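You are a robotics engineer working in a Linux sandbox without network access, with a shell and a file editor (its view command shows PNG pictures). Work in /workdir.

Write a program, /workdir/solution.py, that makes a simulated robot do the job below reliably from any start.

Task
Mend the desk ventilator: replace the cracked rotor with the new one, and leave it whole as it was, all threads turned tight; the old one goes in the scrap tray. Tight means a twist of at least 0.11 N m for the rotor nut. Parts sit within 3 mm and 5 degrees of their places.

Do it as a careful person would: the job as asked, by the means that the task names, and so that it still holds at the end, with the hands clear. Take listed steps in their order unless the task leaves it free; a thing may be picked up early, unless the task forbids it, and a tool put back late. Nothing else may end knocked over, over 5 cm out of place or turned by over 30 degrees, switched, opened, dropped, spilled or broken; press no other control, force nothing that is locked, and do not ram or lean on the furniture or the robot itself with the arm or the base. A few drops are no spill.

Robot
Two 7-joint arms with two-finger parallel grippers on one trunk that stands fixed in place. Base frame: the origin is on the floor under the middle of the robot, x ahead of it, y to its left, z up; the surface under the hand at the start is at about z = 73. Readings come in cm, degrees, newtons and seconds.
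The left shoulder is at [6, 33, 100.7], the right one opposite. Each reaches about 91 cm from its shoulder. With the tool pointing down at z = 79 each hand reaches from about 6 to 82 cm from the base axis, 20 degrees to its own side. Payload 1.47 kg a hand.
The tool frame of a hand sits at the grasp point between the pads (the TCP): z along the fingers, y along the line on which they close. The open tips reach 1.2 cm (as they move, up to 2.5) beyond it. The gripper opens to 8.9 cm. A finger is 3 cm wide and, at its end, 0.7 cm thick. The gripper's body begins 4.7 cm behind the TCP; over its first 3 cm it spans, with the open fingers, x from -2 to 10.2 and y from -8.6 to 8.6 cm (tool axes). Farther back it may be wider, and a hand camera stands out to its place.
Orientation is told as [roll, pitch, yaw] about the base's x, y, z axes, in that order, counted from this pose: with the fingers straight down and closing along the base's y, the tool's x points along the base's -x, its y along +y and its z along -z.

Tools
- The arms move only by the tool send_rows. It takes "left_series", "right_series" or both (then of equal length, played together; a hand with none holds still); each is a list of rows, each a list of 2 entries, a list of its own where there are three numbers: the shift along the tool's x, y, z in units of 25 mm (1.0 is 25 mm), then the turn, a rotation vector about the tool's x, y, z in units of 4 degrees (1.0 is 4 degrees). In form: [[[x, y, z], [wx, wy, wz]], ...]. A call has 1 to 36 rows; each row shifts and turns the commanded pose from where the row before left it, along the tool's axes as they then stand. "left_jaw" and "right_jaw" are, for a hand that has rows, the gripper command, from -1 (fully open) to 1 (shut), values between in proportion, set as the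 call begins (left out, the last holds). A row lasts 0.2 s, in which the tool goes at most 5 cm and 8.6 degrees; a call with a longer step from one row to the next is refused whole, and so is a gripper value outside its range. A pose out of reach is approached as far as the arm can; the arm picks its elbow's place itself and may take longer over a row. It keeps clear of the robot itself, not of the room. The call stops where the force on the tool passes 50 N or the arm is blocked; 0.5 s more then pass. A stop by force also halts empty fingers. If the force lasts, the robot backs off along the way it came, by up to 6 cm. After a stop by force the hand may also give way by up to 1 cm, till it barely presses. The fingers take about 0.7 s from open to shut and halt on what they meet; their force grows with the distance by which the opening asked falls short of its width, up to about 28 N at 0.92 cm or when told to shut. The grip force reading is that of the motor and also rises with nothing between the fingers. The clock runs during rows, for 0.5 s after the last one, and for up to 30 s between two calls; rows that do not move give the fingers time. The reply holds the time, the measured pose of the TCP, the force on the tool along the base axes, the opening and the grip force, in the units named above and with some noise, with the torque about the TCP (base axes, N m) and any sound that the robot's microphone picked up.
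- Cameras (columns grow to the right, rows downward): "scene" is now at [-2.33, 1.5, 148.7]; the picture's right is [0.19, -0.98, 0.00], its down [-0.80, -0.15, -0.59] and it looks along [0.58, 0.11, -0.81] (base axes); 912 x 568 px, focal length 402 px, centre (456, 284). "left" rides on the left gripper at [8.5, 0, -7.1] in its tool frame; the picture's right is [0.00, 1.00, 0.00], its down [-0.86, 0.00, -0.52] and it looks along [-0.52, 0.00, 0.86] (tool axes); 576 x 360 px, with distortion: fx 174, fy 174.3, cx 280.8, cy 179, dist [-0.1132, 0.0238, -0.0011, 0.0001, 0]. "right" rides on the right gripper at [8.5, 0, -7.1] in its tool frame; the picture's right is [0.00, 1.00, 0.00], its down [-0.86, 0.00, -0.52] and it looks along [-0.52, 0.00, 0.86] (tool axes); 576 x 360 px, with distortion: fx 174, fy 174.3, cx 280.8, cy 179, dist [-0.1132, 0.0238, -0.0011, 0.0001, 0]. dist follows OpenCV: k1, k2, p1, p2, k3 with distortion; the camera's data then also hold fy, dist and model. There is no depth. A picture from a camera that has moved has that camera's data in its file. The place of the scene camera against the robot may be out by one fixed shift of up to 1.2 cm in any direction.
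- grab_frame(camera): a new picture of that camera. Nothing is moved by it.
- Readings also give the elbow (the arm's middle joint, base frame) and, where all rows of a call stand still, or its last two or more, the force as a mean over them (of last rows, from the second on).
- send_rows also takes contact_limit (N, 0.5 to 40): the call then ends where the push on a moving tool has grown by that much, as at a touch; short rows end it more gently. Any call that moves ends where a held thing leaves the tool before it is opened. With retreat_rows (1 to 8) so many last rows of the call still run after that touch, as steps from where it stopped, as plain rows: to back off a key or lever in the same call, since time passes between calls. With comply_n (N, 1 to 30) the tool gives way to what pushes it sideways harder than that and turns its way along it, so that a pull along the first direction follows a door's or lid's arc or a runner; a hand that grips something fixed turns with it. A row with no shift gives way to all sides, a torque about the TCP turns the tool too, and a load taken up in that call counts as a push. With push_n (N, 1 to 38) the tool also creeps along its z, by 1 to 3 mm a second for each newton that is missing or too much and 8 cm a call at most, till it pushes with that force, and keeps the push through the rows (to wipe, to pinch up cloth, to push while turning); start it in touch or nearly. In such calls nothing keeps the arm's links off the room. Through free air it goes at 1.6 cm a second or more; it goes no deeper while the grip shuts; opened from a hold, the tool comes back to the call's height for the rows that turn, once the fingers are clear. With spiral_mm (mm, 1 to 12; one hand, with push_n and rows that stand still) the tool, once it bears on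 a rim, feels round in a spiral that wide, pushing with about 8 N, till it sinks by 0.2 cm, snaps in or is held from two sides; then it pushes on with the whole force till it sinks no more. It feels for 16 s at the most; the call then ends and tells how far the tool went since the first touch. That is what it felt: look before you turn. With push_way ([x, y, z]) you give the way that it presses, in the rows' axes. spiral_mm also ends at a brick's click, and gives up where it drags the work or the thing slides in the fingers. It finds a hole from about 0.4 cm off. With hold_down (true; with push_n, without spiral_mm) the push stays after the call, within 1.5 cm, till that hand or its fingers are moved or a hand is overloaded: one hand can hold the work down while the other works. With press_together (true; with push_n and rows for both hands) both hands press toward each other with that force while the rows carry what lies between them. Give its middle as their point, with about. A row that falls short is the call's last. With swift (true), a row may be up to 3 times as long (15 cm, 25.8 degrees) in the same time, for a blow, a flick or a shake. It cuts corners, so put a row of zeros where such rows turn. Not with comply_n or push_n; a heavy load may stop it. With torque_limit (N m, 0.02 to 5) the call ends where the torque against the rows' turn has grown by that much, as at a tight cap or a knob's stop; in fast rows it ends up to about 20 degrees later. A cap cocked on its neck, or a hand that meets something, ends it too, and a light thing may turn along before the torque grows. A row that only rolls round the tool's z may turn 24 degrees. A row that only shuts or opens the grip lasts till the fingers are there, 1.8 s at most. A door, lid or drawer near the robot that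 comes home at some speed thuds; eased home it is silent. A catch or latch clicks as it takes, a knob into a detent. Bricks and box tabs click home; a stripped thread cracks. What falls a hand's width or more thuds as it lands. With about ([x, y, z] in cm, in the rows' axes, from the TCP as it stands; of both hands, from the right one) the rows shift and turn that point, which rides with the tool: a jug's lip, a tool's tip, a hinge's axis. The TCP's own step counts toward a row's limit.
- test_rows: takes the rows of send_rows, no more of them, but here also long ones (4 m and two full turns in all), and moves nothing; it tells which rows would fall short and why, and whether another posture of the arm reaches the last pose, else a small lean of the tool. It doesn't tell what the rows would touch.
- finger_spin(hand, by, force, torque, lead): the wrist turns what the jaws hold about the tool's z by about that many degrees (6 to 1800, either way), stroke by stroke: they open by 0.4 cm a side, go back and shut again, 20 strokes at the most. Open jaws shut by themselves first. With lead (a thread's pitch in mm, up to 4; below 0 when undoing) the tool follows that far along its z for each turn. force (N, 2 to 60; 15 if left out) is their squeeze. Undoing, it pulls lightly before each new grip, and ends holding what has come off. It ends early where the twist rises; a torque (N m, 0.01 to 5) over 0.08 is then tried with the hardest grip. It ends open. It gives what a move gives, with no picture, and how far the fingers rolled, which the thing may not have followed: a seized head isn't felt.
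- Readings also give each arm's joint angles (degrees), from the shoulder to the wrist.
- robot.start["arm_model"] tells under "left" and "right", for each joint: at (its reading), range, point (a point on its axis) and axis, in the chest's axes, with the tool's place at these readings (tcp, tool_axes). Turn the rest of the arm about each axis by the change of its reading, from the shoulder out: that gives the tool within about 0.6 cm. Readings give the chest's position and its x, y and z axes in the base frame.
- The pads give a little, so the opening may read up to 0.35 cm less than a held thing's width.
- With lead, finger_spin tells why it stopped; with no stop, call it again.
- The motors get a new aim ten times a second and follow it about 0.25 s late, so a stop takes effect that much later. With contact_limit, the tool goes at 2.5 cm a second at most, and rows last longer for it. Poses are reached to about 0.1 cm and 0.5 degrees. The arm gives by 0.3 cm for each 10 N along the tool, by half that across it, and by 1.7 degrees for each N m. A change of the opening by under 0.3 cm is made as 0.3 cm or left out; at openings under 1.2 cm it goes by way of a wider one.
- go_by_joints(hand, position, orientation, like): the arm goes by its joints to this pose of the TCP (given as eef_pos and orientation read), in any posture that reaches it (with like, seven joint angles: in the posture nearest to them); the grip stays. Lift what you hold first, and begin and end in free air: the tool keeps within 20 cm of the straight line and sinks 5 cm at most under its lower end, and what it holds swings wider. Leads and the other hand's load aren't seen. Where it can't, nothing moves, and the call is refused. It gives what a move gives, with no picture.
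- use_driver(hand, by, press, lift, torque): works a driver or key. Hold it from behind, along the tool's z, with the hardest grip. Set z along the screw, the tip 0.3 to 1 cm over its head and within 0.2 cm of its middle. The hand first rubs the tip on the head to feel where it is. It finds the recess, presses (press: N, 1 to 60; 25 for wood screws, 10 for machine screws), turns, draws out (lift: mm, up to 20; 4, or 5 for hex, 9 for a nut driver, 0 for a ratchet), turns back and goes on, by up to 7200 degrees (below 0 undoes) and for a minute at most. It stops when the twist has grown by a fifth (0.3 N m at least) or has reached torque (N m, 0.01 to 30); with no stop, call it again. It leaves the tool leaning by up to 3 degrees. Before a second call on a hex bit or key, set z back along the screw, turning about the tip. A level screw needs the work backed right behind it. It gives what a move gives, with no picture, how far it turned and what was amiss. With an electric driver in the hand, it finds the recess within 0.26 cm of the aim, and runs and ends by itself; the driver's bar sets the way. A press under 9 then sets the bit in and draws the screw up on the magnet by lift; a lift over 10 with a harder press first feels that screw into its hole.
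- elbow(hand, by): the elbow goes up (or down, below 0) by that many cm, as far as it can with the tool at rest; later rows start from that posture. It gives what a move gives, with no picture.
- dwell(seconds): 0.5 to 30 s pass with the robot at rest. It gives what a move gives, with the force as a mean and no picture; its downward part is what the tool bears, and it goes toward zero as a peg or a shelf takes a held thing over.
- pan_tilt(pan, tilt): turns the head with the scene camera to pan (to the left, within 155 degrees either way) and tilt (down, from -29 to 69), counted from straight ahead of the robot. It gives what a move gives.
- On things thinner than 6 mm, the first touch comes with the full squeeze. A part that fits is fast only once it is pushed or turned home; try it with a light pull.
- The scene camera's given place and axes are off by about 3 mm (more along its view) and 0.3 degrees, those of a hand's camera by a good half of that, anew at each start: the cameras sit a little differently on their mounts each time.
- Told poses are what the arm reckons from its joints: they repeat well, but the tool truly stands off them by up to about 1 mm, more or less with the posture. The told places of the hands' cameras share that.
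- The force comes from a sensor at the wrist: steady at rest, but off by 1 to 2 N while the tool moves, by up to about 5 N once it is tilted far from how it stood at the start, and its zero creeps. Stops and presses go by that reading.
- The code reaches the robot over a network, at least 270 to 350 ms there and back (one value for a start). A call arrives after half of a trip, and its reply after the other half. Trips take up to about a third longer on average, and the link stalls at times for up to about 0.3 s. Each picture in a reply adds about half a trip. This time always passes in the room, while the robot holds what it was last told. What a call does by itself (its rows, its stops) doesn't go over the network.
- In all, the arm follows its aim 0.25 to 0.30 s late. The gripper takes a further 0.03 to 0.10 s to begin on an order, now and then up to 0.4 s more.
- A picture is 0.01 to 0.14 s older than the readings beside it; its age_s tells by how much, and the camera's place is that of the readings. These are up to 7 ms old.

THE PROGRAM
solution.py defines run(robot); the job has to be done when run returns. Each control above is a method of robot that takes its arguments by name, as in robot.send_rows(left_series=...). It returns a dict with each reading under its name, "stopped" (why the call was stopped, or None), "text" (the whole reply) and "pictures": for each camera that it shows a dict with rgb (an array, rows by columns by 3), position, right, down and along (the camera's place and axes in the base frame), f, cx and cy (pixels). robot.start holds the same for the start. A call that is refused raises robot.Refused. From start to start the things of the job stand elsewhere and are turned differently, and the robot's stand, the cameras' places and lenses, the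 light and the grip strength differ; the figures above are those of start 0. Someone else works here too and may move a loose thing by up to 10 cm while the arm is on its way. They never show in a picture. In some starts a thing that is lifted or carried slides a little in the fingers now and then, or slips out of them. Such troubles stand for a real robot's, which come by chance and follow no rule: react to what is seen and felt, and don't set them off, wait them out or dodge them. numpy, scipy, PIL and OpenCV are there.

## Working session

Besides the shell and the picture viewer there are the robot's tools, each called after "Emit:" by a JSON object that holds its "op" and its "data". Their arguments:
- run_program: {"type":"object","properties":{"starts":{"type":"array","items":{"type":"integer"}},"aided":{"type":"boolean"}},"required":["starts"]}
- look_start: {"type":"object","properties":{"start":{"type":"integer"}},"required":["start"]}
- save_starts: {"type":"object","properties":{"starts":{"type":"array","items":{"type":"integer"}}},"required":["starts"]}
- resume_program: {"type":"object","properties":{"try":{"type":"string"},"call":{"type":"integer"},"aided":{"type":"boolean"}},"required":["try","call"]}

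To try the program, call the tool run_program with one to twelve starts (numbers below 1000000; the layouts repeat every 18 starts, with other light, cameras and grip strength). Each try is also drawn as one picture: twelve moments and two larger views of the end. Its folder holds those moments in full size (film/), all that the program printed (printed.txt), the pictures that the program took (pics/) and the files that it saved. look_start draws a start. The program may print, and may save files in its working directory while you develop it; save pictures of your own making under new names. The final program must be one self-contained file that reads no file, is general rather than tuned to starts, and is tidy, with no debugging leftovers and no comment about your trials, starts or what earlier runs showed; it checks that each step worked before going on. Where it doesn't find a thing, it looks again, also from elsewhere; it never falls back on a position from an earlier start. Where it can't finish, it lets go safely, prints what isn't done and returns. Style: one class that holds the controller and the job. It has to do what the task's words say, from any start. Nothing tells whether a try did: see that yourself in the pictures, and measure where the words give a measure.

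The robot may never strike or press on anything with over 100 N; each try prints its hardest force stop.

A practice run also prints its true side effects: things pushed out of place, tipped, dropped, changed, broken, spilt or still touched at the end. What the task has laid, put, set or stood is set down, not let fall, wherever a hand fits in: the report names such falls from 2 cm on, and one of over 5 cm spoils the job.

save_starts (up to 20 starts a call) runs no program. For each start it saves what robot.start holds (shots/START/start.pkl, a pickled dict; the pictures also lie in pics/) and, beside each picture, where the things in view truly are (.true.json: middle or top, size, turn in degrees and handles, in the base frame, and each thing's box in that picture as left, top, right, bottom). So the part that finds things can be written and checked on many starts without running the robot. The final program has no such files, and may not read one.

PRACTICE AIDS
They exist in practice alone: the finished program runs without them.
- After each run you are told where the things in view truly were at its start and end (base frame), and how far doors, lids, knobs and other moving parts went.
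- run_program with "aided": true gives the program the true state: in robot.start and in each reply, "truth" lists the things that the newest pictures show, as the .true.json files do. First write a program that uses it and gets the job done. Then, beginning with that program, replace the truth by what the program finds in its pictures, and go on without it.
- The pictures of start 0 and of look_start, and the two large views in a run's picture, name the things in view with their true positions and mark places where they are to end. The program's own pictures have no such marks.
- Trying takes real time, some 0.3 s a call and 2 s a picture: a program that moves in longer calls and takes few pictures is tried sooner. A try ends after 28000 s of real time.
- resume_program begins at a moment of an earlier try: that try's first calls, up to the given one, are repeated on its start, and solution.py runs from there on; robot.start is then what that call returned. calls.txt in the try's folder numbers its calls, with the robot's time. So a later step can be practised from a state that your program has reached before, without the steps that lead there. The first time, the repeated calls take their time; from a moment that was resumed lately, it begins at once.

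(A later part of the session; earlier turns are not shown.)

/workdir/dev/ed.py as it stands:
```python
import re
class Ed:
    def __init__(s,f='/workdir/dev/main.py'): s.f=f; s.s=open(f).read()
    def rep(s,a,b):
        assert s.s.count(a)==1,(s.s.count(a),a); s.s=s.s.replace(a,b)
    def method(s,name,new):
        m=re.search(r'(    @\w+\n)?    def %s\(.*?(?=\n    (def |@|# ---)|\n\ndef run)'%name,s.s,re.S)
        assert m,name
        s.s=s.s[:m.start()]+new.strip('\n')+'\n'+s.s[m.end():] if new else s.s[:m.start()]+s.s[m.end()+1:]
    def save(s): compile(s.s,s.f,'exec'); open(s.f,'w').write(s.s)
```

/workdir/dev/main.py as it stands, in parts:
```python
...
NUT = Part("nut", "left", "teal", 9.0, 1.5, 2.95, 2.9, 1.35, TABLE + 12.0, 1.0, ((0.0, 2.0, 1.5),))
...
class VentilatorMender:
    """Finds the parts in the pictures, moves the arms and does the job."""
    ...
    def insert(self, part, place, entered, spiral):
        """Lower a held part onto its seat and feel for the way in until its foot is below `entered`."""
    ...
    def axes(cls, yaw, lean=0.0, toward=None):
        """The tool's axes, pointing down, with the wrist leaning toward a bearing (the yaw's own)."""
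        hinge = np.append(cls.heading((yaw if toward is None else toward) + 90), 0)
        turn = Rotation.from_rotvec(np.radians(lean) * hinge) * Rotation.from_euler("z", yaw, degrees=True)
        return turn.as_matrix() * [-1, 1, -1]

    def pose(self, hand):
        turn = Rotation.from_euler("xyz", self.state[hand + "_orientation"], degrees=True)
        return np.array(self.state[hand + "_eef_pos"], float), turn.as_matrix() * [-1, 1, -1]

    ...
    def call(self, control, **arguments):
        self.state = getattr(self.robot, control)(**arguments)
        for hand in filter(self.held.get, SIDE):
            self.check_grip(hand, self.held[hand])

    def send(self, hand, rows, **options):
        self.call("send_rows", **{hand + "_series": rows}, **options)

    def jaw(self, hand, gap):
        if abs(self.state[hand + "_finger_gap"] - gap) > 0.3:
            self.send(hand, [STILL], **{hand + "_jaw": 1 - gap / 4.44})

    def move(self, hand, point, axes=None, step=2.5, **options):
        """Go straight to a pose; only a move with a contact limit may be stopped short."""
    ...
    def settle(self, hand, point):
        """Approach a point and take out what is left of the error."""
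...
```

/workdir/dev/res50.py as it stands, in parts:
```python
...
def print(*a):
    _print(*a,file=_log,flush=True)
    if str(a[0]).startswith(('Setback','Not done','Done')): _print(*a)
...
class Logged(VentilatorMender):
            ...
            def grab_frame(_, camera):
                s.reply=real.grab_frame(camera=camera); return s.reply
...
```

```bash
cd /workdir && cat > dev/spin.py <<'E'

def run(robot):
    s=VentilatorMender(robot); h='left'
    def true():
        r=robot.grab_frame(camera='scene')
        return [(t.get('centre'),t['yaw']) for t in r['truth'] if t['name'] in ('rotor nut','desk ventilator')]
    def show(): print(s.state['t'],s.pose(h)[0],s.state['left_orientation'],s.state['left_joint angles'],s.state['left_elbow'],s.state['left_finger_gap'],s.state['stopped'],true())
    show()
    for by in (90,90,180,270,450):
        s.call("finger_spin", hand="left", by=by, lead=1.0, force=20, torque=0.07)
        show()
    print(s.state['text'][-400:])
E
cat dev/main.py dev/spin.py > solution.py; for r in $(ls -d runs/07*/log.txt | head -12); do grep -B1 "fit_nut>spin" $r | head -2 | cut -c1-200; done
```

```text
#352 979.8 fit_nut>insert>touch l  p=[58.96,-1.83,88.61] o=[0.1,0.0,-90.1] F=[0.7,-0.4,0.4] Tz=-0.02 gap=2.99 J=[28,36,8,80,-5,64,126] E=22 inhand [22.9,-16.53,14.58] tilt 0 ['TOUCH']
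#353 1047.7 fit_nut>spin l {'by': 1800,'torque': 0.07} p=[58.97,-1.78,88.33] o=[0.0,-0.8,-30.6] F=[-0.1,0.3,-0.2] Tz=-0.02 gap=4.49 J=[4,43,43,80,-30,68,-161] E=28 ['fingers rolled: 1200.0','strokes: 
#590 1466.1 fit_nut>insert>touch l  p=[58.98,-1.8,88.55] o=[0.0,0.1,-89.9] F=[0.6,0.5,0.3] Tz=-0.02 gap=2.92 J=[24,37,13,79,-8,65,128] E=23 inhand [-0.1,-0.08,1.95] tilt 0 ['TOUCH']
#591 1535.2 fit_nut>spin l {'by': 1800,'torque': 0.07} p=[58.98,-1.81,88.08] o=[0.3,-0.1,-30.3] F=[0.3,0.6,-0.2] Tz=-0.01 gap=4.43 J=[4,44,43,79,-31,69,-160] E=28 ['fingers rolled: 1200.0','strokes: 7
#370 972.9 fit_nut>insert>touch l  p=[58.91,-1.96,88.54] o=[0.1,0.0,-89.6] F=[1.4,-0.9,-0.1] Tz=0.0 gap=2.96 J=[29,36,6,80,-4,64,126] E=22 inhand [0.06,-0.01,1.94] tilt 0 ['TOUCH']
#371 1037.5 fit_nut>spin l {'by': 1800,'torque': 0.07} p=[58.88,-1.92,88.17] o=[0.9,-0.2,-29.7] F=[-0.4,0.2,-0.1] Tz=0.0 gap=4.45 J=[5,44,42,79,-31,69,-160] E=27 ['fingers rolled: 1200.0','strokes: 7'
#467 1242.2 fit_nut>insert>touch l  p=[58.94,-2.04,88.58] o=[0.0,-0.2,-90.0] F=[0.6,0.0,0.6] Tz=0.05 gap=2.91 J=[35,36,-2,79,1,64,123] E=21 inhand [0.05,-0.04,1.98] tilt 0 ['TOUCH']
#468 1308.5 fit_nut>spin l {'by': 1800,'torque': 0.07} p=[58.85,-1.99,88.3] o=[0.4,-0.8,-30.0] F=[0.6,-0.3,0.2] Tz=0.05 gap=4.43 J=[5,43,41,80,-30,67,-160] E=28 ['fingers rolled: 1200.0','strokes: 7']
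#572 1477.2 fit_nut>insert>ease>press l {'push_n': 1} p=[59.34,-1.0,88.07] o=[-0.1,0.1,-90.2] F=[-0.3,0.7,2.1] Tz=-0.01 gap=3.36 J=[23,37,13,80,-9,64,127] E=23 inhand [0.4,0.06,1.17] tilt 123 
#573 1500.4 fit_nut>spin l {'by': 1800,'torque': 0.07} p=[59.25,-2.11,87.59] o=[-0.2,-0.2,149.0] F=[-0.5,0.2,-0.1] Tz=-0.03 gap=0.57 J=[16,40,25,78,-18,66,12] E=25 ['fingers rolled: 300.0','strokes: 2
#259 827.2 fit_nut>insert>ease>press l {'push_n': 1} p=[63.86,3.04,88.59] o=[0.4,-0.2,-89.8] F=[-0.2,0.4,2.2] Tz=0.0 gap=2.97 J=[26,40,2,74,-2,66,118] E=23 inhand [-0.03,0.03,1.89] tilt 1 
#260 893.3 fit_nut>spin l {'by': 1800,'torque': 0.07} p=[63.97,3.0,88.26] o=[-0.2,-0.2,-30.6] F=[-0.4,0.6,0.3] Tz=0.0 gap=4.43 J=[2,47,40,72,-30,71,-168] E=29 ['fingers rolled: 1200.0','strokes: 7']
```

Emit:
{"op": "resume_program", "data": {"try": "090_start108", "call": 365, "aided": true}}

```text
start 108: the program ran to its end; ended at 1108 s after 11 calls; force stops 0; side effects: none; picture: runs/092_start108/film.png
truly, at the start (base frame, cm): new rotor middle [38.2, 9.9, 74.4], turned 17.0 degrees; front guard middle [59.0, -2.0, 87.9], turned -90.0 degrees; rotor nut middle [59.0, -2.0, 86.0], turned -90.0 degrees; guard clip middle [59.0, 8.8, 87.2], turned -90.0 degrees; guard clip middle [59.0, -12.8, 87.2], turned -90.0 degrees; cracked rotor middle [59.0, -2.6, 83.6], turned -90.0 degrees; scrap top [71.0, 25.2, 73.4], turned -70.0 degrees; herring can middle [53.7, -26.3, 77.8], turned -56.0 degrees; desk ventilator middle [59.0, -2.0, 80.1], turned -90.0 degrees; tomato paste can middle [53.7, -34.6, 77.8], turned -73.0 degrees; tomato paste can middle [62.0, -26.3, 77.8], turned -100.0 degrees
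truly, at the end (base frame, cm): new rotor middle [59.4, -1.7, 83.6], turned 31.0 degrees; front guard middle [30.4, -16.9, 75.4], turned -121.0 degrees; rotor nut middle [58.9, -2.0, 86.3], turned -60.0 degrees; guard clip middle [37.9, -4.4, 74.0], turned -135.0 degrees; guard clip middle [40.4, -27.0, 74.0], turned -90.0 degrees; cracked rotor middle [71.4, 24.7, 74.8], turned -64.0 degrees; scrap top [71.0, 25.2, 73.4], turned -70.0 degrees; desk ventilator middle [58.9, -2.0, 80.1], turned -91.0 degrees; tomato paste can middle [62.0, -26.3, 77.8], turned -100.0 degrees; herring can middle [53.7, -26.3, 77.8], turned -56.0 degrees; herring can middle [70.3, -26.3, 77.8], turned -140.0 degrees; tomato paste can middle [53.7, -34.6, 77.8], turned -73.0 degrees; leaflet middle [86.3, -16.3, 86.3], turned -92.0 degrees; card tray middle [62.0, -30.5, 74.7], turned -90.0 degrees; tomato paste can middle [62.0, -34.6, 77.8], turned -88.0 degrees; scrap tray middle [71.0, 25.2, 74.4], turned -70.0 degrees
1012.9 [58.98 -1.92 88.61] [0.0, 0.1, -89.6] [22.6, 37.4, 15.1, 79.0, -10.2, 65.0, 129.5] [25.59, 23.31, 120.9] 2.99 stopped in row 9 (left hand): the force on the tool changed by as much as was asked; the commanded pose now lies on the row's line, as far along as the tool got [([58.9, -1.9, 86.6], -59.0), ([58.9, -1.9, 80.1], -90.0)]
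1021.0 [58.94 -2.06 88.64] [-0.2, 0.2, -179.6] [19.0, 38.1, 20.6, 78.9, -14.1, 65.4, 41.8] [26.21, 24.1, 120.69] 4.52 None [([58.9, -2.0, 86.6], -149.0), ([58.9, -2.0, 80.1], -91.0)]
1029.5 [58.92 -2.1  88.61] [0.0, 0.0, 90.4] [13.0, 40.1, 29.4, 78.5, -20.1, 66.7, -45.0] [27.2, 25.5, 120.21] 4.52 None [([58.8, -2.0, 86.6], 120.0), ([58.8, -2.0, 80.1], -91.0)]
1048.2 [58.93 -2.07 88.54] [0.3, -0.2, 90.1] [15.1, 39.7, 26.4, 78.1, -17.9, 66.7, -46.5] [26.89, 24.89, 120.3] 4.52 None [([58.9, -2.0, 86.5], -60.0), ([58.9, -2.0, 80.1], -91.0)]
1068.4 [58.81 -2.06 88.48] [0.0, 0.0, 0.3] [6.6, 42.9, 39.5, 78.5, -27.7, 68.3, -131.0] [28.39, 27.1, 119.39] 4.52 None [([58.9, -2.0, 86.5], 30.0), ([58.9, -2.0, 80.1], -91.0)]
1107.3 [58.97 -2.05 88.33] [0.7, -0.3, 90.0] [19.1, 39.1, 20.5, 77.7, -13.8, 66.5, -48.9] [26.5, 23.99, 120.41] 4.52 None [([58.9, -2.0, 86.3], -60.0), ([58.9, -2.0, 80.1], -91.0)]
ce: [0.7, 0.3, 0.8]
right_mean force: [0.67, 0.35, 0.92]
right_wrist_torque: [-0.04, 0.1, 0.0]
right_finger_gap: 4.61
right_grip_force: 0.1
right_joint angles: [-14.1, -17.1, 0.7, 122.3, 0.2, 74.8, 76.3]
right_elbow: [2.48, -32.08, 130.29]
chest position: [0.02, 0.01, 100.7]
chest axes: [[1.0, 0.0, 0.0], [0.0, 1.0, 0.0], [0.0, 0.0, 1.0]]
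head pan, tilt: [5.0, 51.9]
fingers rolled: 450.0
strokes: 4
```

```bash
cd /workdir && cp dev/main_v11.py solution.py
```

```text
(no output)
```

```bash
cd /workdir && cat > dev/spin.py <<'E'

def run(robot):
    s=VentilatorMender(robot); h='left'; s.aim[h]=s.axes(270)
    def true():
        r=robot.grab_frame(camera='scene')
        return [(t.get('centre'),t['yaw']) for t in r['truth'] if t['name'] in ('desk ventilator',)][0]
    for off,bys in ((0.2,[300]),(0.2,[90,90,120]),(-0.2,[300]),(-0.2,[90,90,120]),(0.0,[300])):
        c,y=true()
        s.jaw(h,4.6)
        back=125-s.state['left_joint angles'][6]
        if back>20:
            turn=(-90-s.state['left_orientation'][2])%360
            s.send(h,[[[0,0,0],[0,0,-turn/4/20]]]*20)
        s.move(h,(c[0],c[1]+off,88.6),s.aim[h],step=0.3)
        s.settle(h,np.array([c[0],c[1]+off,88.6]))
        s.jaw(h,0); p=s.pose(h)[0]
        for by in bys: s.call("finger_spin", hand="left", by=by, lead=1.0, force=20, torque=0.07)
        c2,y2=true()
        print(off,bys,p,s.pose(h)[0],s.state['left_joint angles'][6],np.subtract(c2,c).round(1),y2-y,s.state['stopped'])
E
cat dev/main.py dev/spin.py > solution.py
```

```text
(no output)
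```

Emit:
{"op": "resume_program", "data": {"try": "090_start108", "call": 365, "aided": true}}

```text
start 108: the program ran to its end; ended at 1140 s after 35 calls; force stops 0; side effects: none; picture: runs/093_start108/film.png
truly, at the start (base frame, cm): new rotor middle [38.2, 9.9, 74.4], turned 17.0 degrees; front guard middle [59.0, -2.0, 87.9], turned -90.0 degrees; rotor nut middle [59.0, -2.0, 86.0], turned -90.0 degrees; guard clip middle [59.0, 8.8, 87.2], turned -90.0 degrees; guard clip middle [59.0, -12.8, 87.2], turned -90.0 degrees; cracked rotor middle [59.0, -2.6, 83.6], turned -90.0 degrees; scrap top [71.0, 25.2, 73.4], turned -70.0 degrees; herring can middle [53.7, -26.3, 77.8], turned -56.0 degrees; desk ventilator middle [59.0, -2.0, 80.1], turned -90.0 degrees; tomato paste can middle [53.7, -34.6, 77.8], turned -73.0 degrees; tomato paste can middle [62.0, -26.3, 77.8], turned -100.0 degrees
truly, at the end (base frame, cm): new rotor middle [59.5, -1.6, 83.6], turned 32.0 degrees; front guard middle [30.4, -16.9, 75.4], turned -121.0 degrees; rotor nut middle [58.9, -1.9, 86.2], turned -119.0 degrees; guard clip middle [37.9, -4.4, 74.0], turned -135.0 degrees; guard clip middle [40.4, -27.0, 74.0], turned -90.0 degrees; cracked rotor middle [71.4, 24.7, 74.8], turned -64.0 degrees; scrap top [71.0, 25.2, 73.4], turned -70.0 degrees; desk ventilator middle [58.9, -1.9, 80.1], turned -91.0 degrees; tomato paste can middle [62.0, -26.3, 77.8], turned -100.0 degrees; herring can middle [53.7, -26.3, 77.8], turned -56.0 degrees; herring can middle [70.3, -26.3, 77.8], turned -140.0 degrees; tomato paste can middle [53.7, -34.6, 77.8], turned -73.0 degrees; leaflet middle [86.3, -16.3, 86.3], turned -92.0 degrees; card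 tray middle [62.0, -30.5, 74.7], turned -90.0 degrees; tomato paste can middle [62.0, -34.6, 77.8], turned -88.0 degrees; scrap tray middle [71.0, 25.2, 74.4], turned -70.0 degrees
0.2 [300] [58.99 -1.74 88.64] [58.8  -1.84 88.52] -158.9 [0. 0. 0.] 0.0 None
0.2 [90, 90, 120] [58.98 -1.64 88.66] [58.78 -1.75 88.67] -160.7 [0. 0. 0.] 0.0 None
-0.2 [300] [58.99 -1.94 88.62] [59.01 -1.94 88.5 ] -161.2 [0.1 0.  0. ] 0.0 None
-0.2 [90, 90, 120] [59.   -2.1  88.65] [59.1  -2.06 88.57] -161.2 [-0.1  0.   0. ] -1.0 None
0.0 [300] [58.96 -1.8  88.63] [58.91 -1.94 88.56] -161.0 [0. 0. 0.] 0.0 None
```

```bash
cd /workdir && cp dev/main_v11.py solution.py
```

```text
(no output)
```

```bash
cd /workdir && cat > dev/spin.py <<'E'

def run(robot):
    s=VentilatorMender(robot); h='left'
    def true():
        r=robot.grab_frame(camera='scene')
        return [(t.get('centre'),t['yaw'],t.get('tilt')) for t in r['truth'] if t['name'] in ('rotor nut','desk ventilator')]
    def show(): print(s.state['t'],s.pose(h)[0],s.state['left_orientation'],s.state['left_force'],s.state['left_wrist_torque'],s.state['left_finger_gap'],true())
    show()
    s.jaw(h,4.55); show()
    s.call("finger_spin", hand="left", by=450, lead=1.0, force=20, torque=0.07)
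    show()
E
cat dev/main.py dev/spin.py > solution.py
```

```text
(no output)
```

Emit:
{"op": "resume_program", "data": {"try": "090_start108", "call": 365, "aided": true}}

```text
start 108: the program ran to its end; ended at 1037 s after 5 calls; force stops 0; side effects: none; picture: runs/094_start108/film.png
truly, at the start (base frame, cm): new rotor middle [38.2, 9.9, 74.4], turned 17.0 degrees; front guard middle [59.0, -2.0, 87.9], turned -90.0 degrees; rotor nut middle [59.0, -2.0, 86.0], turned -90.0 degrees; guard clip middle [59.0, 8.8, 87.2], turned -90.0 degrees; guard clip middle [59.0, -12.8, 87.2], turned -90.0 degrees; cracked rotor middle [59.0, -2.6, 83.6], turned -90.0 degrees; scrap top [71.0, 25.2, 73.4], turned -70.0 degrees; herring can middle [53.7, -26.3, 77.8], turned -56.0 degrees; desk ventilator middle [59.0, -2.0, 80.1], turned -90.0 degrees; tomato paste can middle [53.7, -34.6, 77.8], turned -73.0 degrees; tomato paste can middle [62.0, -26.3, 77.8], turned -100.0 degrees
truly, at the end (base frame, cm): new rotor middle [59.5, -1.6, 83.6], turned 32.0 degrees; front guard middle [30.4, -16.9, 75.4], turned -121.0 degrees; rotor nut middle [58.9, -1.9, 86.5], turned -149.0 degrees; guard clip middle [37.9, -4.4, 74.0], turned -135.0 degrees; guard clip middle [40.4, -27.0, 74.0], turned -90.0 degrees; cracked rotor middle [71.4, 24.7, 74.8], turned -64.0 degrees; scrap top [71.0, 25.2, 73.4], turned -70.0 degrees; desk ventilator middle [58.9, -1.9, 80.1], turned -90.0 degrees; tomato paste can middle [62.0, -26.3, 77.8], turned -100.0 degrees; herring can middle [53.7, -26.3, 77.8], turned -56.0 degrees; herring can middle [70.3, -26.3, 77.8], turned -140.0 degrees; tomato paste can middle [53.7, -34.6, 77.8], turned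 -73.0 degrees; leaflet middle [86.3, -16.3, 86.3], turned -92.0 degrees; card tray middle [62.0, -30.5, 74.7], turned -90.0 degrees; tomato paste can middle [62.0, -34.6, 77.8], turned -88.0 degrees; scrap tray middle [71.0, 25.2, 74.4], turned -70.0 degrees
1012.9 [58.98 -1.92 88.61] [0.0, 0.1, -89.6] [0.9, 0.1, 0.2] [0.11, -0.02, 0.0] 2.99 [([58.9, -1.9, 86.6], -59.0, 0), ([58.9, -1.9, 80.1], -90.0, 0)]
1014.7 [58.93 -2.02 88.62] [0.0, 0.1, -89.6] [-0.6, -0.7, 0.2] [0.11, -0.09, 0.0] 4.52 [([58.9, -1.9, 86.6], -59.0, 0), ([58.9, -1.9, 80.1], -90.0, 0)]
1036.7 [59.02 -1.95 88.48] [-0.2, -0.2, 0.3] [-0.6, -0.6, 0.1] [0.1, -0.08, -0.01] 4.52 [([58.9, -1.9, 86.5], -149.0, 0), ([58.9, -1.9, 80.1], -90.0, 0)]
```

```bash
cd /workdir && cp dev/main_v11.py solution.py
```

```text
(no output)
```

```bash
cd /workdir && python - <<'E'
import sys; sys.path.insert(0,'dev')
from ed import Ed
e=Ed()
e.rep('''            self.insert(NUT, self.centre, NUT.seat + 0.8, spiral=3)
''','''            self.insert(NUT, self.centre, NUT.seat + 0.8, spiral=3)
            self.jaw("left", NUT.width + 1.6)       # let it settle, so that the spin takes a fresh grip
''')
e.save()
E
cp dev/main.py solution.py; cp dev/main.py dev/main_v12.py; awk 'length>118' solution.py; diff dev/main_v11.py solution.py
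```

```text
233a234
>             self.jaw("left", NUT.width + 1.6)       # let it settle, so that the spin takes a fresh grip
```

Emit:
{"op": "run_program", "data": {"starts": [116,117,118,119,120,121,122,123,124,125,126,127]}}

```text
start 116: the program ran to its end; ended at 1487 s after 514 calls; force stops 0; side effects: none; picture: runs/095_start116/film.png
truly, at the start (base frame, cm): new rotor middle [40.2, 23.8, 74.4], turned 19.0 degrees; front guard middle [59.0, -2.0, 87.9], turned -90.0 degrees; rotor nut middle [59.0, -2.0, 86.0], turned -90.0 degrees; guard clip middle [59.0, 8.8, 87.2], turned -90.0 degrees; guard clip middle [59.0, -12.8, 87.2], turned -90.0 degrees; cracked rotor middle [59.0, -2.6, 83.6], turned -90.0 degrees; scrap top [68.9, 28.1, 73.4], turned -97.0 degrees; herring can middle [53.7, -26.4, 77.8], turned -56.0 degrees; desk ventilator middle [59.0, -2.0, 80.1], turned -90.0 degrees; tomato paste can middle [53.7, -34.7, 77.8], turned -73.0 degrees; scrap tray middle [68.9, 28.1, 74.4], turned -97.0 degrees
truly, at the end (base frame, cm): new rotor middle [59.6, -1.8, 83.6], turned 16.0 degrees; front guard middle [58.8, -1.9, 87.9], turned -89.0 degrees; rotor nut middle [59.0, -1.9, 86.0], turned -56.0 degrees; guard clip middle [59.0, 8.9, 87.2], turned -120.0 degrees; guard clip middle [59.0, -12.7, 87.2], turned -90.0 degrees; cracked rotor middle [69.1, 27.6, 74.8], turned -61.0 degrees; scrap top [68.9, 28.1, 73.4], turned -97.0 degrees; tomato paste can middle [53.7, -34.7, 77.8], turned -73.0 degrees; herring can middle [53.7, -26.4, 77.8], turned -56.0 degrees; tomato paste can middle [62.0, -34.7, 77.8], turned -88.0 degrees; divider middle [64.0, -42.7, 78.2], turned -90.0 degrees; divider middle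 [64.0, -45.5, 78.2], turned -90.0 degrees; divider middle [64.0, -48.3, 78.2], turned -90.0 degrees; tomato paste can middle [62.0, -26.3, 77.8], turned -100.0 degrees; divider block middle [64.0, -45.5, 74.2], turned 0.0 degrees; card tray middle [62.0, -30.5, 74.7], turned -90.0 degrees
Setback in 'unscrew the nut': the nut is not in the fingers
Done.

start 117: the program ran to its end; ended at 1084 s after 342 calls; force stops 0; side effects: none; picture: runs/095_start117/film.png
truly, at the start (base frame, cm): new rotor middle [56.9, 29.4, 74.4], turned -8.0 degrees; front guard middle [59.0, -2.0, 87.9], turned -90.0 degrees; rotor nut middle [59.0, -2.0, 86.0], turned -90.0 degrees; guard clip middle [59.0, 8.8, 87.2], turned -90.0 degrees; guard clip middle [59.0, -12.8, 87.2], turned -90.0 degrees; cracked rotor middle [59.0, -2.6, 83.6], turned -90.0 degrees; scrap top [78.1, 23.6, 73.4], turned -88.0 degrees; herring can middle [53.7, -26.4, 77.8], turned -56.0 degrees; desk ventilator middle [59.0, -2.0, 80.1], turned -90.0 degrees; tomato paste can middle [53.7, -34.7, 77.8], turned -73.0 degrees
truly, at the end (base frame, cm): new rotor middle [59.3, -1.5, 83.6], turned 52.0 degrees; front guard middle [59.0, -2.0, 87.9], turned -91.0 degrees; rotor nut middle [59.0, -2.0, 86.0], turned -93.0 degrees; guard clip middle [59.1, 8.8, 87.2], turned -90.0 degrees; guard clip middle [58.8, -12.8, 87.2], turned -89.0 degrees; cracked rotor middle [78.2, 23.1, 74.8], turned -64.0 degrees; scrap top [78.1, 23.6, 73.4], turned -88.0 degrees; tomato paste can middle [53.7, -34.7, 77.8], turned -73.0 degrees; herring can middle [53.7, -26.4, 77.8], turned -56.0 degrees; tomato paste can middle [62.0, -34.7, 77.8], turned -88.0 degrees; divider middle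 [64.0, -42.7, 78.2], turned -90.0 degrees; divider middle [64.0, -45.5, 78.2], turned -90.0 degrees; divider middle [64.0, -48.3, 78.2], turned -90.0 degrees; tomato paste can middle [62.0, -26.3, 77.8], turned -100.0 degrees; divider block middle [64.0, -45.5, 74.2], turned 0.0 degrees; card tray middle [62.0, -30.5, 74.7], turned -90.0 degrees
Done.

start 118: the program ran to its end; ended at 1127 s after 362 calls; force stops 0; side effects: none; picture: runs/095_start118/film.png
truly, at the start (base frame, cm): new rotor middle [43.1, 22.5, 74.4], turned -81.0 degrees; front guard middle [59.0, -2.0, 87.9], turned -90.0 degrees; rotor nut middle [59.0, -2.0, 86.0], turned -90.0 degrees; guard clip middle [59.0, 8.8, 87.2], turned -90.0 degrees; guard clip middle [59.0, -12.8, 87.2], turned -90.0 degrees; cracked rotor middle [59.0, -2.6, 83.6], turned -90.0 degrees; scrap top [73.5, 25.2, 73.4], turned -104.0 degrees; herring can middle [53.7, -26.4, 77.8], turned -56.0 degrees; desk ventilator middle [59.0, -2.0, 80.1], turned -90.0 degrees; tomato paste can middle [53.7, -34.7, 77.8], turned -73.0 degrees; tomato paste can middle [62.0, -26.3, 77.8], turned -100.0 degrees
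truly, at the end (base frame, cm): new rotor middle [58.4, -2.3, 83.6], turned -142.0 degrees; front guard middle [58.9, -2.0, 87.9], turned -91.0 degrees; rotor nut middle [58.9, -1.9, 86.1], turned -87.0 degrees; guard clip middle [59.1, 8.9, 87.2], turned -90.0 degrees; guard clip middle [58.7, -12.7, 87.2], turned -90.0 degrees; cracked rotor middle [74.2, 24.7, 74.8], turned -64.0 degrees; scrap top [73.5, 25.2, 73.4], turned -104.0 degrees; tomato paste can middle [53.7, -34.7, 77.8], turned -73.0 degrees; herring can middle [53.7, -26.4, 77.8], turned -56.0 degrees; tomato paste can middle [62.0, -34.7, 77.8], turned -88.0 degrees; divider middle [64.0, -42.7, 78.2], turned -90.0 degrees; divider middle [64.0, -45.5, 78.2], turned -90.0 degrees; divider middle [64.0, -48.3, 78.2], turned -90.0 degrees; tomato paste can middle [62.0, -26.3, 77.8], turned -100.0 degrees; divider block middle [64.0, -45.5, 74.2], turned 0.0 degrees; card tray middle [62.0, -30.5, 74.7], turned -90.0 degrees
Setback in 'fit the new rotor': the new rotor is not in the fingers
Done.

start 119: the program ran to its end; ended at 1077 s after 348 calls; force stops 0; side effects: none; picture: runs/095_start119/film.png
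truly, at the start (base frame, cm): new rotor middle [48.0, 29.6, 74.4], turned 60.0 degrees; front guard middle [59.0, -2.0, 87.9], turned -90.0 degrees; rotor nut middle [59.0, -2.0, 86.0], turned -90.0 degrees; guard clip middle [59.0, 8.8, 87.2], turned -90.0 degrees; guard clip middle [59.0, -12.8, 87.2], turned -90.0 degrees; cracked rotor middle [59.0, -2.6, 83.6], turned -90.0 degrees; scrap top [74.7, 25.0, 73.4], turned -105.0 degrees; tomato paste can middle [53.7, -34.6, 77.8], turned -73.0 degrees; divider middle [64.0, -48.3, 78.2], turned -90.0 degrees; divider middle [64.0, -45.5, 78.2], turned -90.0 degrees; divider middle [64.0, -42.7, 78.2], turned -90.0 degrees; divider block middle [64.0, -45.5, 74.2], turned 0.0 degrees; tomato paste can middle [62.0, -34.6, 77.8], turned -88.0 degrees; desk ventilator middle [59.0, -2.0, 80.1], turned -90.0 degrees
truly, at the end (base frame, cm): new rotor middle [58.6, -1.3, 83.6], turned 120.0 degrees; front guard middle [59.0, -1.8, 87.9], turned -90.0 degrees; rotor nut middle [59.0, -1.8, 86.0], turned -90.0 degrees; guard clip middle [58.9, 9.0, 87.2], turned -90.0 degrees; guard clip middle [59.0, -12.6, 87.2], turned -90.0 degrees; cracked rotor middle [75.1, 24.2, 74.8], turned -63.0 degrees; scrap top [74.7, 25.0, 73.4], turned -105.0 degrees; tomato paste can middle [53.7, -34.6, 77.8], turned -73.0 degrees; herring can middle [53.7, -26.3, 77.8], turned -56.0 degrees; tomato paste can middle [62.0, -34.6, 77.8], turned -88.0 degrees; divider middle [64.0, -42.7, 78.2], turned -90.0 degrees; divider middle [64.0, -45.5, 78.2], turned -90.0 degrees; divider middle [64.0, -48.3, 78.2], turned -90.0 degrees; tomato paste can middle [62.0, -26.3, 77.8], turned -100.0 degrees; divider block middle [64.0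, -45.5, 74.2], turned 0.0 degrees; card tray middle [62.0, -30.5, 74.7], turned -90.0 degrees
Done.

start 120: the program ran to its end; ended at 1088 s after 345 calls; force stops 0; side effects: none; picture: runs/095_start120/film.png
truly, at the start (base frame, cm): new rotor middle [42.3, 27.2, 74.4], turned 111.0 degrees; front guard middle [59.0, -2.0, 87.9], turned -90.0 degrees; rotor nut middle [59.0, -2.0, 86.0], turned -90.0 degrees; guard clip middle [59.0, 8.8, 87.2], turned -90.0 degrees; guard clip middle [59.0, -12.8, 87.2], turned -90.0 degrees; cracked rotor middle [59.0, -2.6, 83.6], turned -90.0 degrees; scrap top [80.4, 21.9, 73.4], turned -92.0 degrees; herring can middle [53.7, -26.3, 77.8], turned -56.0 degrees; tomato paste can middle [53.7, -34.6, 77.8], turned -73.0 degrees; tomato paste can middle [62.0, -26.3, 77.8], turned -100.0 degrees; desk ventilator middle [59.0, -2.0, 80.1], turned -90.0 degrees; tomato paste can middle [62.0, -34.6, 77.8], turned -88.0 degrees; card tray middle [62.0, -30.5, 74.7], turned -90.0 degrees; herring can middle [70.3, -26.3, 77.8], turned -140.0 degrees; herring can middle [70.3, -34.6, 77.8], turned -139.0 degrees; divider middle [64.0, -42.7, 78.2], turned -90.0 degrees
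truly, at the end (base frame, cm): new rotor middle [58.3, -1.8, 83.6], turned 170.0 degrees; front guard middle [59.0, -1.9, 87.9], turned -90.0 degrees; rotor nut middle [59.0, -1.9, 86.0], turned -60.0 degrees; guard clip middle [59.0, 8.9, 87.2], turned -90.0 degrees; guard clip middle [59.0, -12.7, 87.2], turned -90.0 degrees; cracked rotor middle [80.6, 21.4, 74.8], turned -65.0 degrees; scrap top [80.4, 21.9, 73.4], turned -92.0 degrees; tomato paste can middle [53.7, -34.6, 77.8], turned -73.0 degrees; herring can middle [53.7, -26.3, 77.8], turned -56.0 degrees; tomato paste can middle [62.0, -34.6, 77.8], turned -88.0 degrees; divider middle [64.0, -42.7, 78.2], turned -90.0 degrees; divider middle [64.0, -45.5, 78.2], turned -90.0 degrees; divider middle [64.0, -48.3, 78.2], turned -90.0 degrees; tomato paste can middle [62.0, -26.3, 77.8], turned -100.0 degrees; divider block middle [64.0, -45.5, 74.2], turned 0.0 degrees; card tray middle [62.0, -30.5, 74.7], turned -90.0 degrees
Done.

start 121: the program ran to its end; ended at 1079 s after 332 calls; force stops 0; side effects: none; picture: runs/095_start121/film.png
truly, at the start (base frame, cm): new rotor middle [57.9, 25.9, 74.4], turned -1.0 degrees; front guard middle [59.0, 3.0, 87.9], turned -90.0 degrees; rotor nut middle [59.0, 3.0, 86.0], turned -90.0 degrees; guard clip middle [59.0, 13.8, 87.2], turned -90.0 degrees; guard clip middle [59.0, -7.8, 87.2], turned -90.0 degrees; cracked rotor middle [59.0, 2.4, 83.6], turned -90.0 degrees; scrap top [76.5, 28.3, 73.4], turned -87.0 degrees; herring can middle [53.7, -21.3, 77.8], turned -56.0 degrees; desk ventilator middle [59.0, 3.0, 80.1], turned -90.0 degrees; tomato paste can middle [53.7, -29.6, 77.8], turned -73.0 degrees; tomato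 paste can middle [62.0, -21.3, 77.8], turned -100.0 degrees; tomato paste can middle [62.0, -29.6, 77.8], turned -88.0 degrees
truly, at the end (base frame, cm): new rotor middle [59.6, 3.1, 83.6], turned -1.0 degrees; front guard middle [58.9, 3.0, 87.9], turned -91.0 degrees; rotor nut middle [58.9, 3.0, 86.0], turned -89.0 degrees; guard clip middle [59.0, 13.8, 87.2], turned -90.0 degrees; guard clip middle [58.8, -7.8, 87.2], turned -89.0 degrees; cracked rotor middle [76.9, 27.6, 74.8], turned -65.0 degrees; scrap top [76.5, 28.3, 73.4], turned -87.0 degrees; tomato paste can middle [53.7, -29.6, 77.8], turned -73.0 degrees; divider middle [64.0, -43.3, 78.2], turned -90.0 degrees; divider middle [64.0, -40.5, 78.2], turned -90.0 degrees; divider middle [64.0, -37.7, 78.2], turned -90.0 degrees; tomato paste can middle [62.0, -29.6, 77.8], turned -88.0 degrees; herring can middle [53.7, -21.3, 77.8], turned -56.0 degrees; desk ventilator middle [58.9, 3.0, 80.1], turned -91.0 degrees; divider block middle [64.0, -40.5, 74.2], turned 0.0 degrees; tomato paste can middle [62.0, -21.3, 77.8], turned -100.0 degrees
Done.

start 122: the program ran to its end; ended at 1091 s after 338 calls; force stops 0; side effects: none; picture: runs/095_start122/film.png
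truly, at the start (base frame, cm): new rotor middle [53.9, 22.8, 74.4], turned -104.0 degrees; front guard middle [64.0, -2.0, 87.9], turned -90.0 degrees; rotor nut middle [64.0, -2.0, 86.0], turned -90.0 degrees; guard clip middle [64.0, 8.8, 87.2], turned -90.0 degrees; guard clip middle [64.0, -12.8, 87.2], turned -90.0 degrees; cracked rotor middle [64.0, -2.6, 83.6], turned -90.0 degrees; scrap top [81.3, 22.7, 73.4], turned -84.0 degrees; herring can middle [58.7, -26.3, 77.8], turned -56.0 degrees; tomato paste can middle [58.7, -34.6, 77.8], turned -73.0 degrees; desk ventilator middle [64.0, -2.0, 80.1], turned -90.0 degrees
truly, at the end (base frame, cm): new rotor middle [64.2, -2.5, 83.6], turned -75.0 degrees; front guard middle [64.1, -1.8, 87.9], turned -89.0 degrees; rotor nut middle [64.1, -1.8, 86.1], turned -80.0 degrees; guard clip middle [64.0, 9.0, 87.2], turned -90.0 degrees; guard clip middle [64.2, -12.6, 87.2], turned -90.0 degrees; cracked rotor middle [81.7, 21.9, 74.8], turned -66.0 degrees; scrap top [81.3, 22.7, 73.4], turned -84.0 degrees; tomato paste can middle [58.7, -34.6, 77.8], turned -73.0 degrees; herring can middle [58.7, -26.3, 77.8], turned -56.0 degrees; tomato paste can middle [67.0, -34.6, 77.8], turned -88.0 degrees; divider middle [69.0, -42.7, 78.2], turned -90.0 degrees; divider middle [69.0, -45.5, 78.2], turned -90.0 degrees; divider middle [69.0, -48.3, 78.2], turned -90.0 degrees; tomato paste can middle [67.0, -26.3, 77.8], turned -100.0 degrees; divider block middle [69.0, -45.5, 74.2], turned 0.0 degrees; card tray middle [67.0, -30.5, 74.7], turned -90.0 degrees
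Done.

start 123: the program ran to its end; ended at 1163 s after 382 calls; force stops 0; side effects: none; picture: runs/095_start123/film.png
truly, at the start (base frame, cm): new rotor middle [44.1, 31.6, 74.4], turned 14.0 degrees; front guard middle [64.0, 3.0, 87.9], turned -90.0 degrees; rotor nut middle [64.0, 3.0, 86.0], turned -90.0 degrees; guard clip middle [64.0, 13.8, 87.2], turned -90.0 degrees; guard clip middle [64.0, -7.8, 87.2], turned -90.0 degrees; cracked rotor middle [64.0, 2.4, 83.6], turned -90.0 degrees; scrap top [88.3, 20.9, 73.4], turned -106.0 degrees; herring can middle [58.7, -21.4, 77.8], turned -56.0 degrees; desk ventilator middle [64.0, 3.0, 80.1], turned -90.0 degrees
truly, at the end (base frame, cm): new rotor middle [64.1, 3.7, 83.6], turned 75.0 degrees; front guard middle [63.8, 3.1, 87.9], turned -118.0 degrees; rotor nut middle [63.9, 3.0, 86.1], turned -132.0 degrees; guard clip middle [64.0, 13.8, 87.2], turned -90.0 degrees; guard clip middle [63.8, -7.7, 87.2], turned -90.0 degrees; cracked rotor middle [88.6, 20.4, 74.8], turned -72.0 degrees; scrap top [88.3, 20.9, 73.4], turned -106.0 degrees; tomato paste can middle [58.7, -29.7, 77.8], turned -73.0 degrees; herring can middle [58.7, -21.4, 77.8], turned -56.0 degrees; divider middle [69.0, -43.3, 78.2], turned -90.0 degrees; divider middle [69.0, -40.5, 78.2], turned -90.0 degrees; tomato paste can middle [67.0, -29.7, 77.8], turned -88.0 degrees; divider middle [69.0, -37.7, 78.2], turned -90.0 degrees; desk ventilator middle [63.9, 3.0, 80.1], turned -91.0 degrees; divider block middle [69.0, -40.5, 74.2], turned 0.0 degrees; tomato paste can middle [67.0, -21.3, 77.8], turned -100.0 degrees
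Setback in 'fit the guard': the guard is not in the fingers
Done.

start 124: the program ran to its end; ended at 1483 s after 516 calls; force stops 0; side effects: none; picture: runs/095_start124/film.png
truly, at the start (base frame, cm): new rotor middle [38.7, 17.6, 74.4], turned 100.0 degrees; front guard middle [59.0, -2.0, 87.9], turned -90.0 degrees; rotor nut middle [59.0, -2.0, 86.0], turned -90.0 degrees; guard clip middle [59.0, 8.8, 87.2], turned -90.0 degrees; guard clip middle [59.0, -12.8, 87.2], turned -90.0 degrees; cracked rotor middle [59.0, -2.6, 83.6], turned -90.0 degrees; scrap top [74.3, 26.2, 73.4], turned -124.0 degrees; herring can middle [53.7, -26.3, 77.8], turned -56.0 degrees; desk ventilator middle [59.0, -2.0, 80.1], turned -90.0 degrees; tomato paste can middle [53.7, -34.6, 77.8], turned -73.0 degrees; tomato paste can middle [62.0, -26.3, 77.8], turned -100.0 degrees
truly, at the end (base frame, cm): new rotor middle [58.8, -1.1, 83.6], turned 101.0 degrees; front guard middle [58.8, -1.7, 87.9], turned -90.0 degrees; rotor nut middle [59.0, -1.7, 86.0], turned -73.0 degrees; guard clip middle [58.6, 9.1, 87.2], turned -150.0 degrees; guard clip middle [59.3, -12.5, 87.2], turned -90.0 degrees; cracked rotor middle [74.8, 25.7, 74.8], turned -61.0 degrees; scrap top [74.3, 26.2, 73.4], turned -124.0 degrees; tomato paste can middle [53.7, -34.6, 77.8], turned -73.0 degrees; herring can middle [53.7, -26.3, 77.8], turned -56.0 degrees; tomato paste can middle [62.0, -34.6, 77.8], turned -88.0 degrees; divider middle [64.0, -42.7, 78.2], turned -90.0 degrees; divider middle [64.0, -45.5, 78.2], turned -90.0 degrees; divider middle [64.0, -48.3, 78.2], turned -90.0 degrees; tomato paste can middle [62.0, -26.3, 77.8], turned -100.0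 degrees; divider block middle [64.0, -45.5, 74.2], turned 0.0 degrees; card tray middle [62.0, -30.5, 74.7], turned -90.0 degrees
Setback in 'screw the nut on tight': the nut is not in the fingers
Done.

start 125: the program ran to its end; ended at 1528 s after 527 calls; force stops 0; side effects: none; picture: runs/095_start125/film.png
truly, at the start (base frame, cm): new rotor middle [50.9, 24.4, 74.4], turned -18.0 degrees; front guard middle [59.0, -2.0, 87.9], turned -90.0 degrees; rotor nut middle [59.0, -2.0, 86.0], turned -90.0 degrees; guard clip middle [59.0, 8.8, 87.2], turned -90.0 degrees; guard clip middle [59.0, -12.8, 87.2], turned -90.0 degrees; cracked rotor middle [59.0, -2.6, 83.6], turned -90.0 degrees; scrap top [81.6, 20.8, 73.4], turned -90.0 degrees; herring can middle [53.7, -26.3, 77.8], turned -56.0 degrees; desk ventilator middle [59.0, -2.0, 80.1], turned -90.0 degrees; tomato paste can middle [53.7, -34.6, 77.8], turned -73.0 degrees; tomato paste can middle [62.0, -26.3, 77.8], turned -100.0 degrees
truly, at the end (base frame, cm): new rotor middle [59.6, -1.7, 83.6], turned 26.0 degrees; front guard middle [59.0, -2.0, 87.9], turned -90.0 degrees; rotor nut middle [59.0, -2.0, 86.1], turned 99.0 degrees; guard clip middle [59.0, 8.8, 87.2], turned -119.0 degrees; guard clip middle [59.0, -12.8, 87.2], turned -90.0 degrees; cracked rotor middle [82.0, 20.2, 74.8], turned -56.0 degrees; scrap top [81.6, 20.8, 73.4], turned -90.0 degrees; tomato paste can middle [53.7, -34.6, 77.8], turned -73.0 degrees; herring can middle [53.7, -26.3, 77.8], turned -56.0 degrees; tomato paste can middle [62.0, -34.6, 77.8], turned -88.0 degrees; divider middle [64.0, -42.7, 78.2], turned -90.0 degrees; divider middle [64.0, -45.5, 78.2], turned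 -90.0 degrees; divider middle [64.0, -48.3, 78.2], turned -90.0 degrees; tomato paste can middle [62.0, -26.3, 77.8], turned -100.0 degrees; divider block middle [64.0, -45.5, 74.2], turned 0.0 degrees; card tray middle [62.0, -30.5, 74.7], turned -90.0 degrees
Setback in 'unscrew the nut': the nut is not in the fingers
Setback in 'unscrew the nut': the nut is not in the fingers
Done.

start 126: the program ran to its end; ended at 1071 s after 333 calls; force stops 0; side effects: none; picture: runs/095_start126/film.png
truly, at the start (base frame, cm): new rotor middle [38.2, 9.9, 74.4], turned 17.0 degrees; front guard middle [59.0, -2.0, 87.9], turned -90.0 degrees; rotor nut middle [59.0, -2.0, 86.0], turned -90.0 degrees; guard clip middle [59.0, 8.8, 87.2], turned -90.0 degrees; guard clip middle [59.0, -12.8, 87.2], turned -90.0 degrees; cracked rotor middle [59.0, -2.6, 83.6], turned -90.0 degrees; scrap top [71.0, 25.2, 73.4], turned -70.0 degrees; herring can middle [53.7, -26.3, 77.8], turned -56.0 degrees; desk ventilator middle [59.0, -2.0, 80.1], turned -90.0 degrees; tomato paste can middle [53.7, -34.6, 77.8], turned -73.0 degrees; tomato paste can middle [62.0, -26.3, 77.8], turned -100.0 degrees; scrap tray middle [71.0, 25.2, 74.4], turned -70.0 degrees
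truly, at the end (base frame, cm): new rotor middle [59.5, -1.6, 83.6], turned 32.0 degrees; front guard middle [59.0, -2.0, 87.9], turned -90.0 degrees; rotor nut middle [59.0, -2.0, 86.1], turned -84.0 degrees; guard clip middle [58.9, 8.8, 87.2], turned -104.0 degrees; guard clip middle [59.0, -12.8, 87.2], turned -89.0 degrees; cracked rotor middle [71.3, 24.6, 74.8], turned -63.0 degrees; scrap top [71.0, 25.2, 73.4], turned -70.0 degrees; tomato paste can middle [53.7, -34.6, 77.8], turned -73.0 degrees; herring can middle [53.7, -26.3, 77.8], turned -56.0 degrees; tomato paste can middle [62.0, -34.6, 77.8], turned -88.0 degrees; divider middle [64.0, -42.7, 78.2], turned -90.0 degrees; divider middle [64.0, -45.5, 78.2], turned -90.0 degrees; divider middle [64.0, -48.3, 78.2], turned -90.0 degrees; tomato paste can middle [62.0, -26.3, 77.8], turned -100.0 degrees; divider block middle [64.0, -45.5, 74.2], turned 0.0 degrees; card tray middle [62.0, -30.5, 74.7], turned -90.0 degrees
Done.

start 127: the program ran to its end; ended at 1082 s after 338 calls; force stops 0; side effects: none; picture: runs/095_start127/film.png
truly, at the start (base frame, cm): new rotor middle [37.4, 9.7, 74.4], turned -137.0 degrees; front guard middle [59.0, -2.0, 87.9], turned -90.0 degrees; rotor nut middle [59.0, -2.0, 86.0], turned -90.0 degrees; guard clip middle [59.0, 8.8, 87.2], turned -90.0 degrees; guard clip middle [59.0, -12.8, 87.2], turned -90.0 degrees; cracked rotor middle [59.0, -2.6, 83.6], turned -90.0 degrees; scrap top [69.0, 25.3, 73.4], turned -92.0 degrees; herring can middle [53.7, -26.3, 77.8], turned -56.0 degrees; desk ventilator middle [59.0, -2.0, 80.1], turned -90.0 degrees; tomato paste can middle [53.7, -34.6, 77.8], turned -73.0 degrees
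truly, at the end (base frame, cm): new rotor middle [58.5, -2.4, 83.6], turned -137.0 degrees; front guard middle [58.9, -1.8, 87.9], turned -90.0 degrees; rotor nut middle [59.0, -1.9, 86.0], turned -90.0 degrees; guard clip middle [58.9, 8.9, 87.2], turned -105.0 degrees; guard clip middle [59.1, -12.7, 87.2], turned -89.0 degrees; cracked rotor middle [69.2, 24.8, 74.8], turned -63.0 degrees; scrap top [69.0, 25.3, 73.4], turned -92.0 degrees; tomato paste can middle [53.7, -34.6, 77.8], turned -73.0 degrees; herring can middle [53.7, -26.3, 77.8], turned -56.0 degrees; tomato paste can middle [62.0, -34.6, 77.8], turned -88.0 degrees; divider middle [64.0, -42.7, 78.2], turned -90.0 degrees; divider middle [64.0, -45.5, 78.2], turned -90.0 degrees; divider middle [64.0, -48.3, 78.2], turned -90.0 degrees; tomato paste can middle [62.0, -26.3, 77.8], turned -100.0 degrees; divider block middle [64.0, -45.5, 74.2], turned 0.0 degrees; card tray middle [62.0, -30.5, 74.7], turned -90.0 degrees
Done.
```

```bash
cd /workdir && ls runs/095_start116/film; python - <<'E'
import cv2,glob,numpy as np
ims=[]
for n in range(116,128):
    f=sorted(glob.glob(f'runs/095_start{n}/pics/*_right.png'))[-1]
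    im=cv2.resize(cv2.imread(f),(400,250),interpolation=cv2.INTER_AREA); cv2.putText(im,str(n),(3,16),0,0.6,(0,255,255),2); ims.append(im)
cv2.imwrite('/tmp/ends.png',np.vstack([np.hstack(ims[i:i+4]) for i in range(0,12,4)]))
E
cmp solution.py runs/095_start127/solution.py && echo "solution.py is the file that ran"; grep -nE "open\(|pickle|truth|imwrite|sleep|start [0-9]" solution.py; grep -c "^class " solution.py; grep -n "print(" solution.py
```

```text
00_0s.png
01_49s.png
02_97s.png
03_175s.png
04_254s.png
05_523s.png
06_693s.png
07_799s.png
08_921s.png
09_1128s.png
10_1317s.png
11_1487s.png
solution.py is the file that ran
1
117:        print("Not done: " + "; ".join(name for name, _ in steps) if steps else "Done.")
126:                print(f"Setback in '{name}': {trouble}")
139:                    print(f"Setback in clearing the {hand} hand: {trouble}")
```

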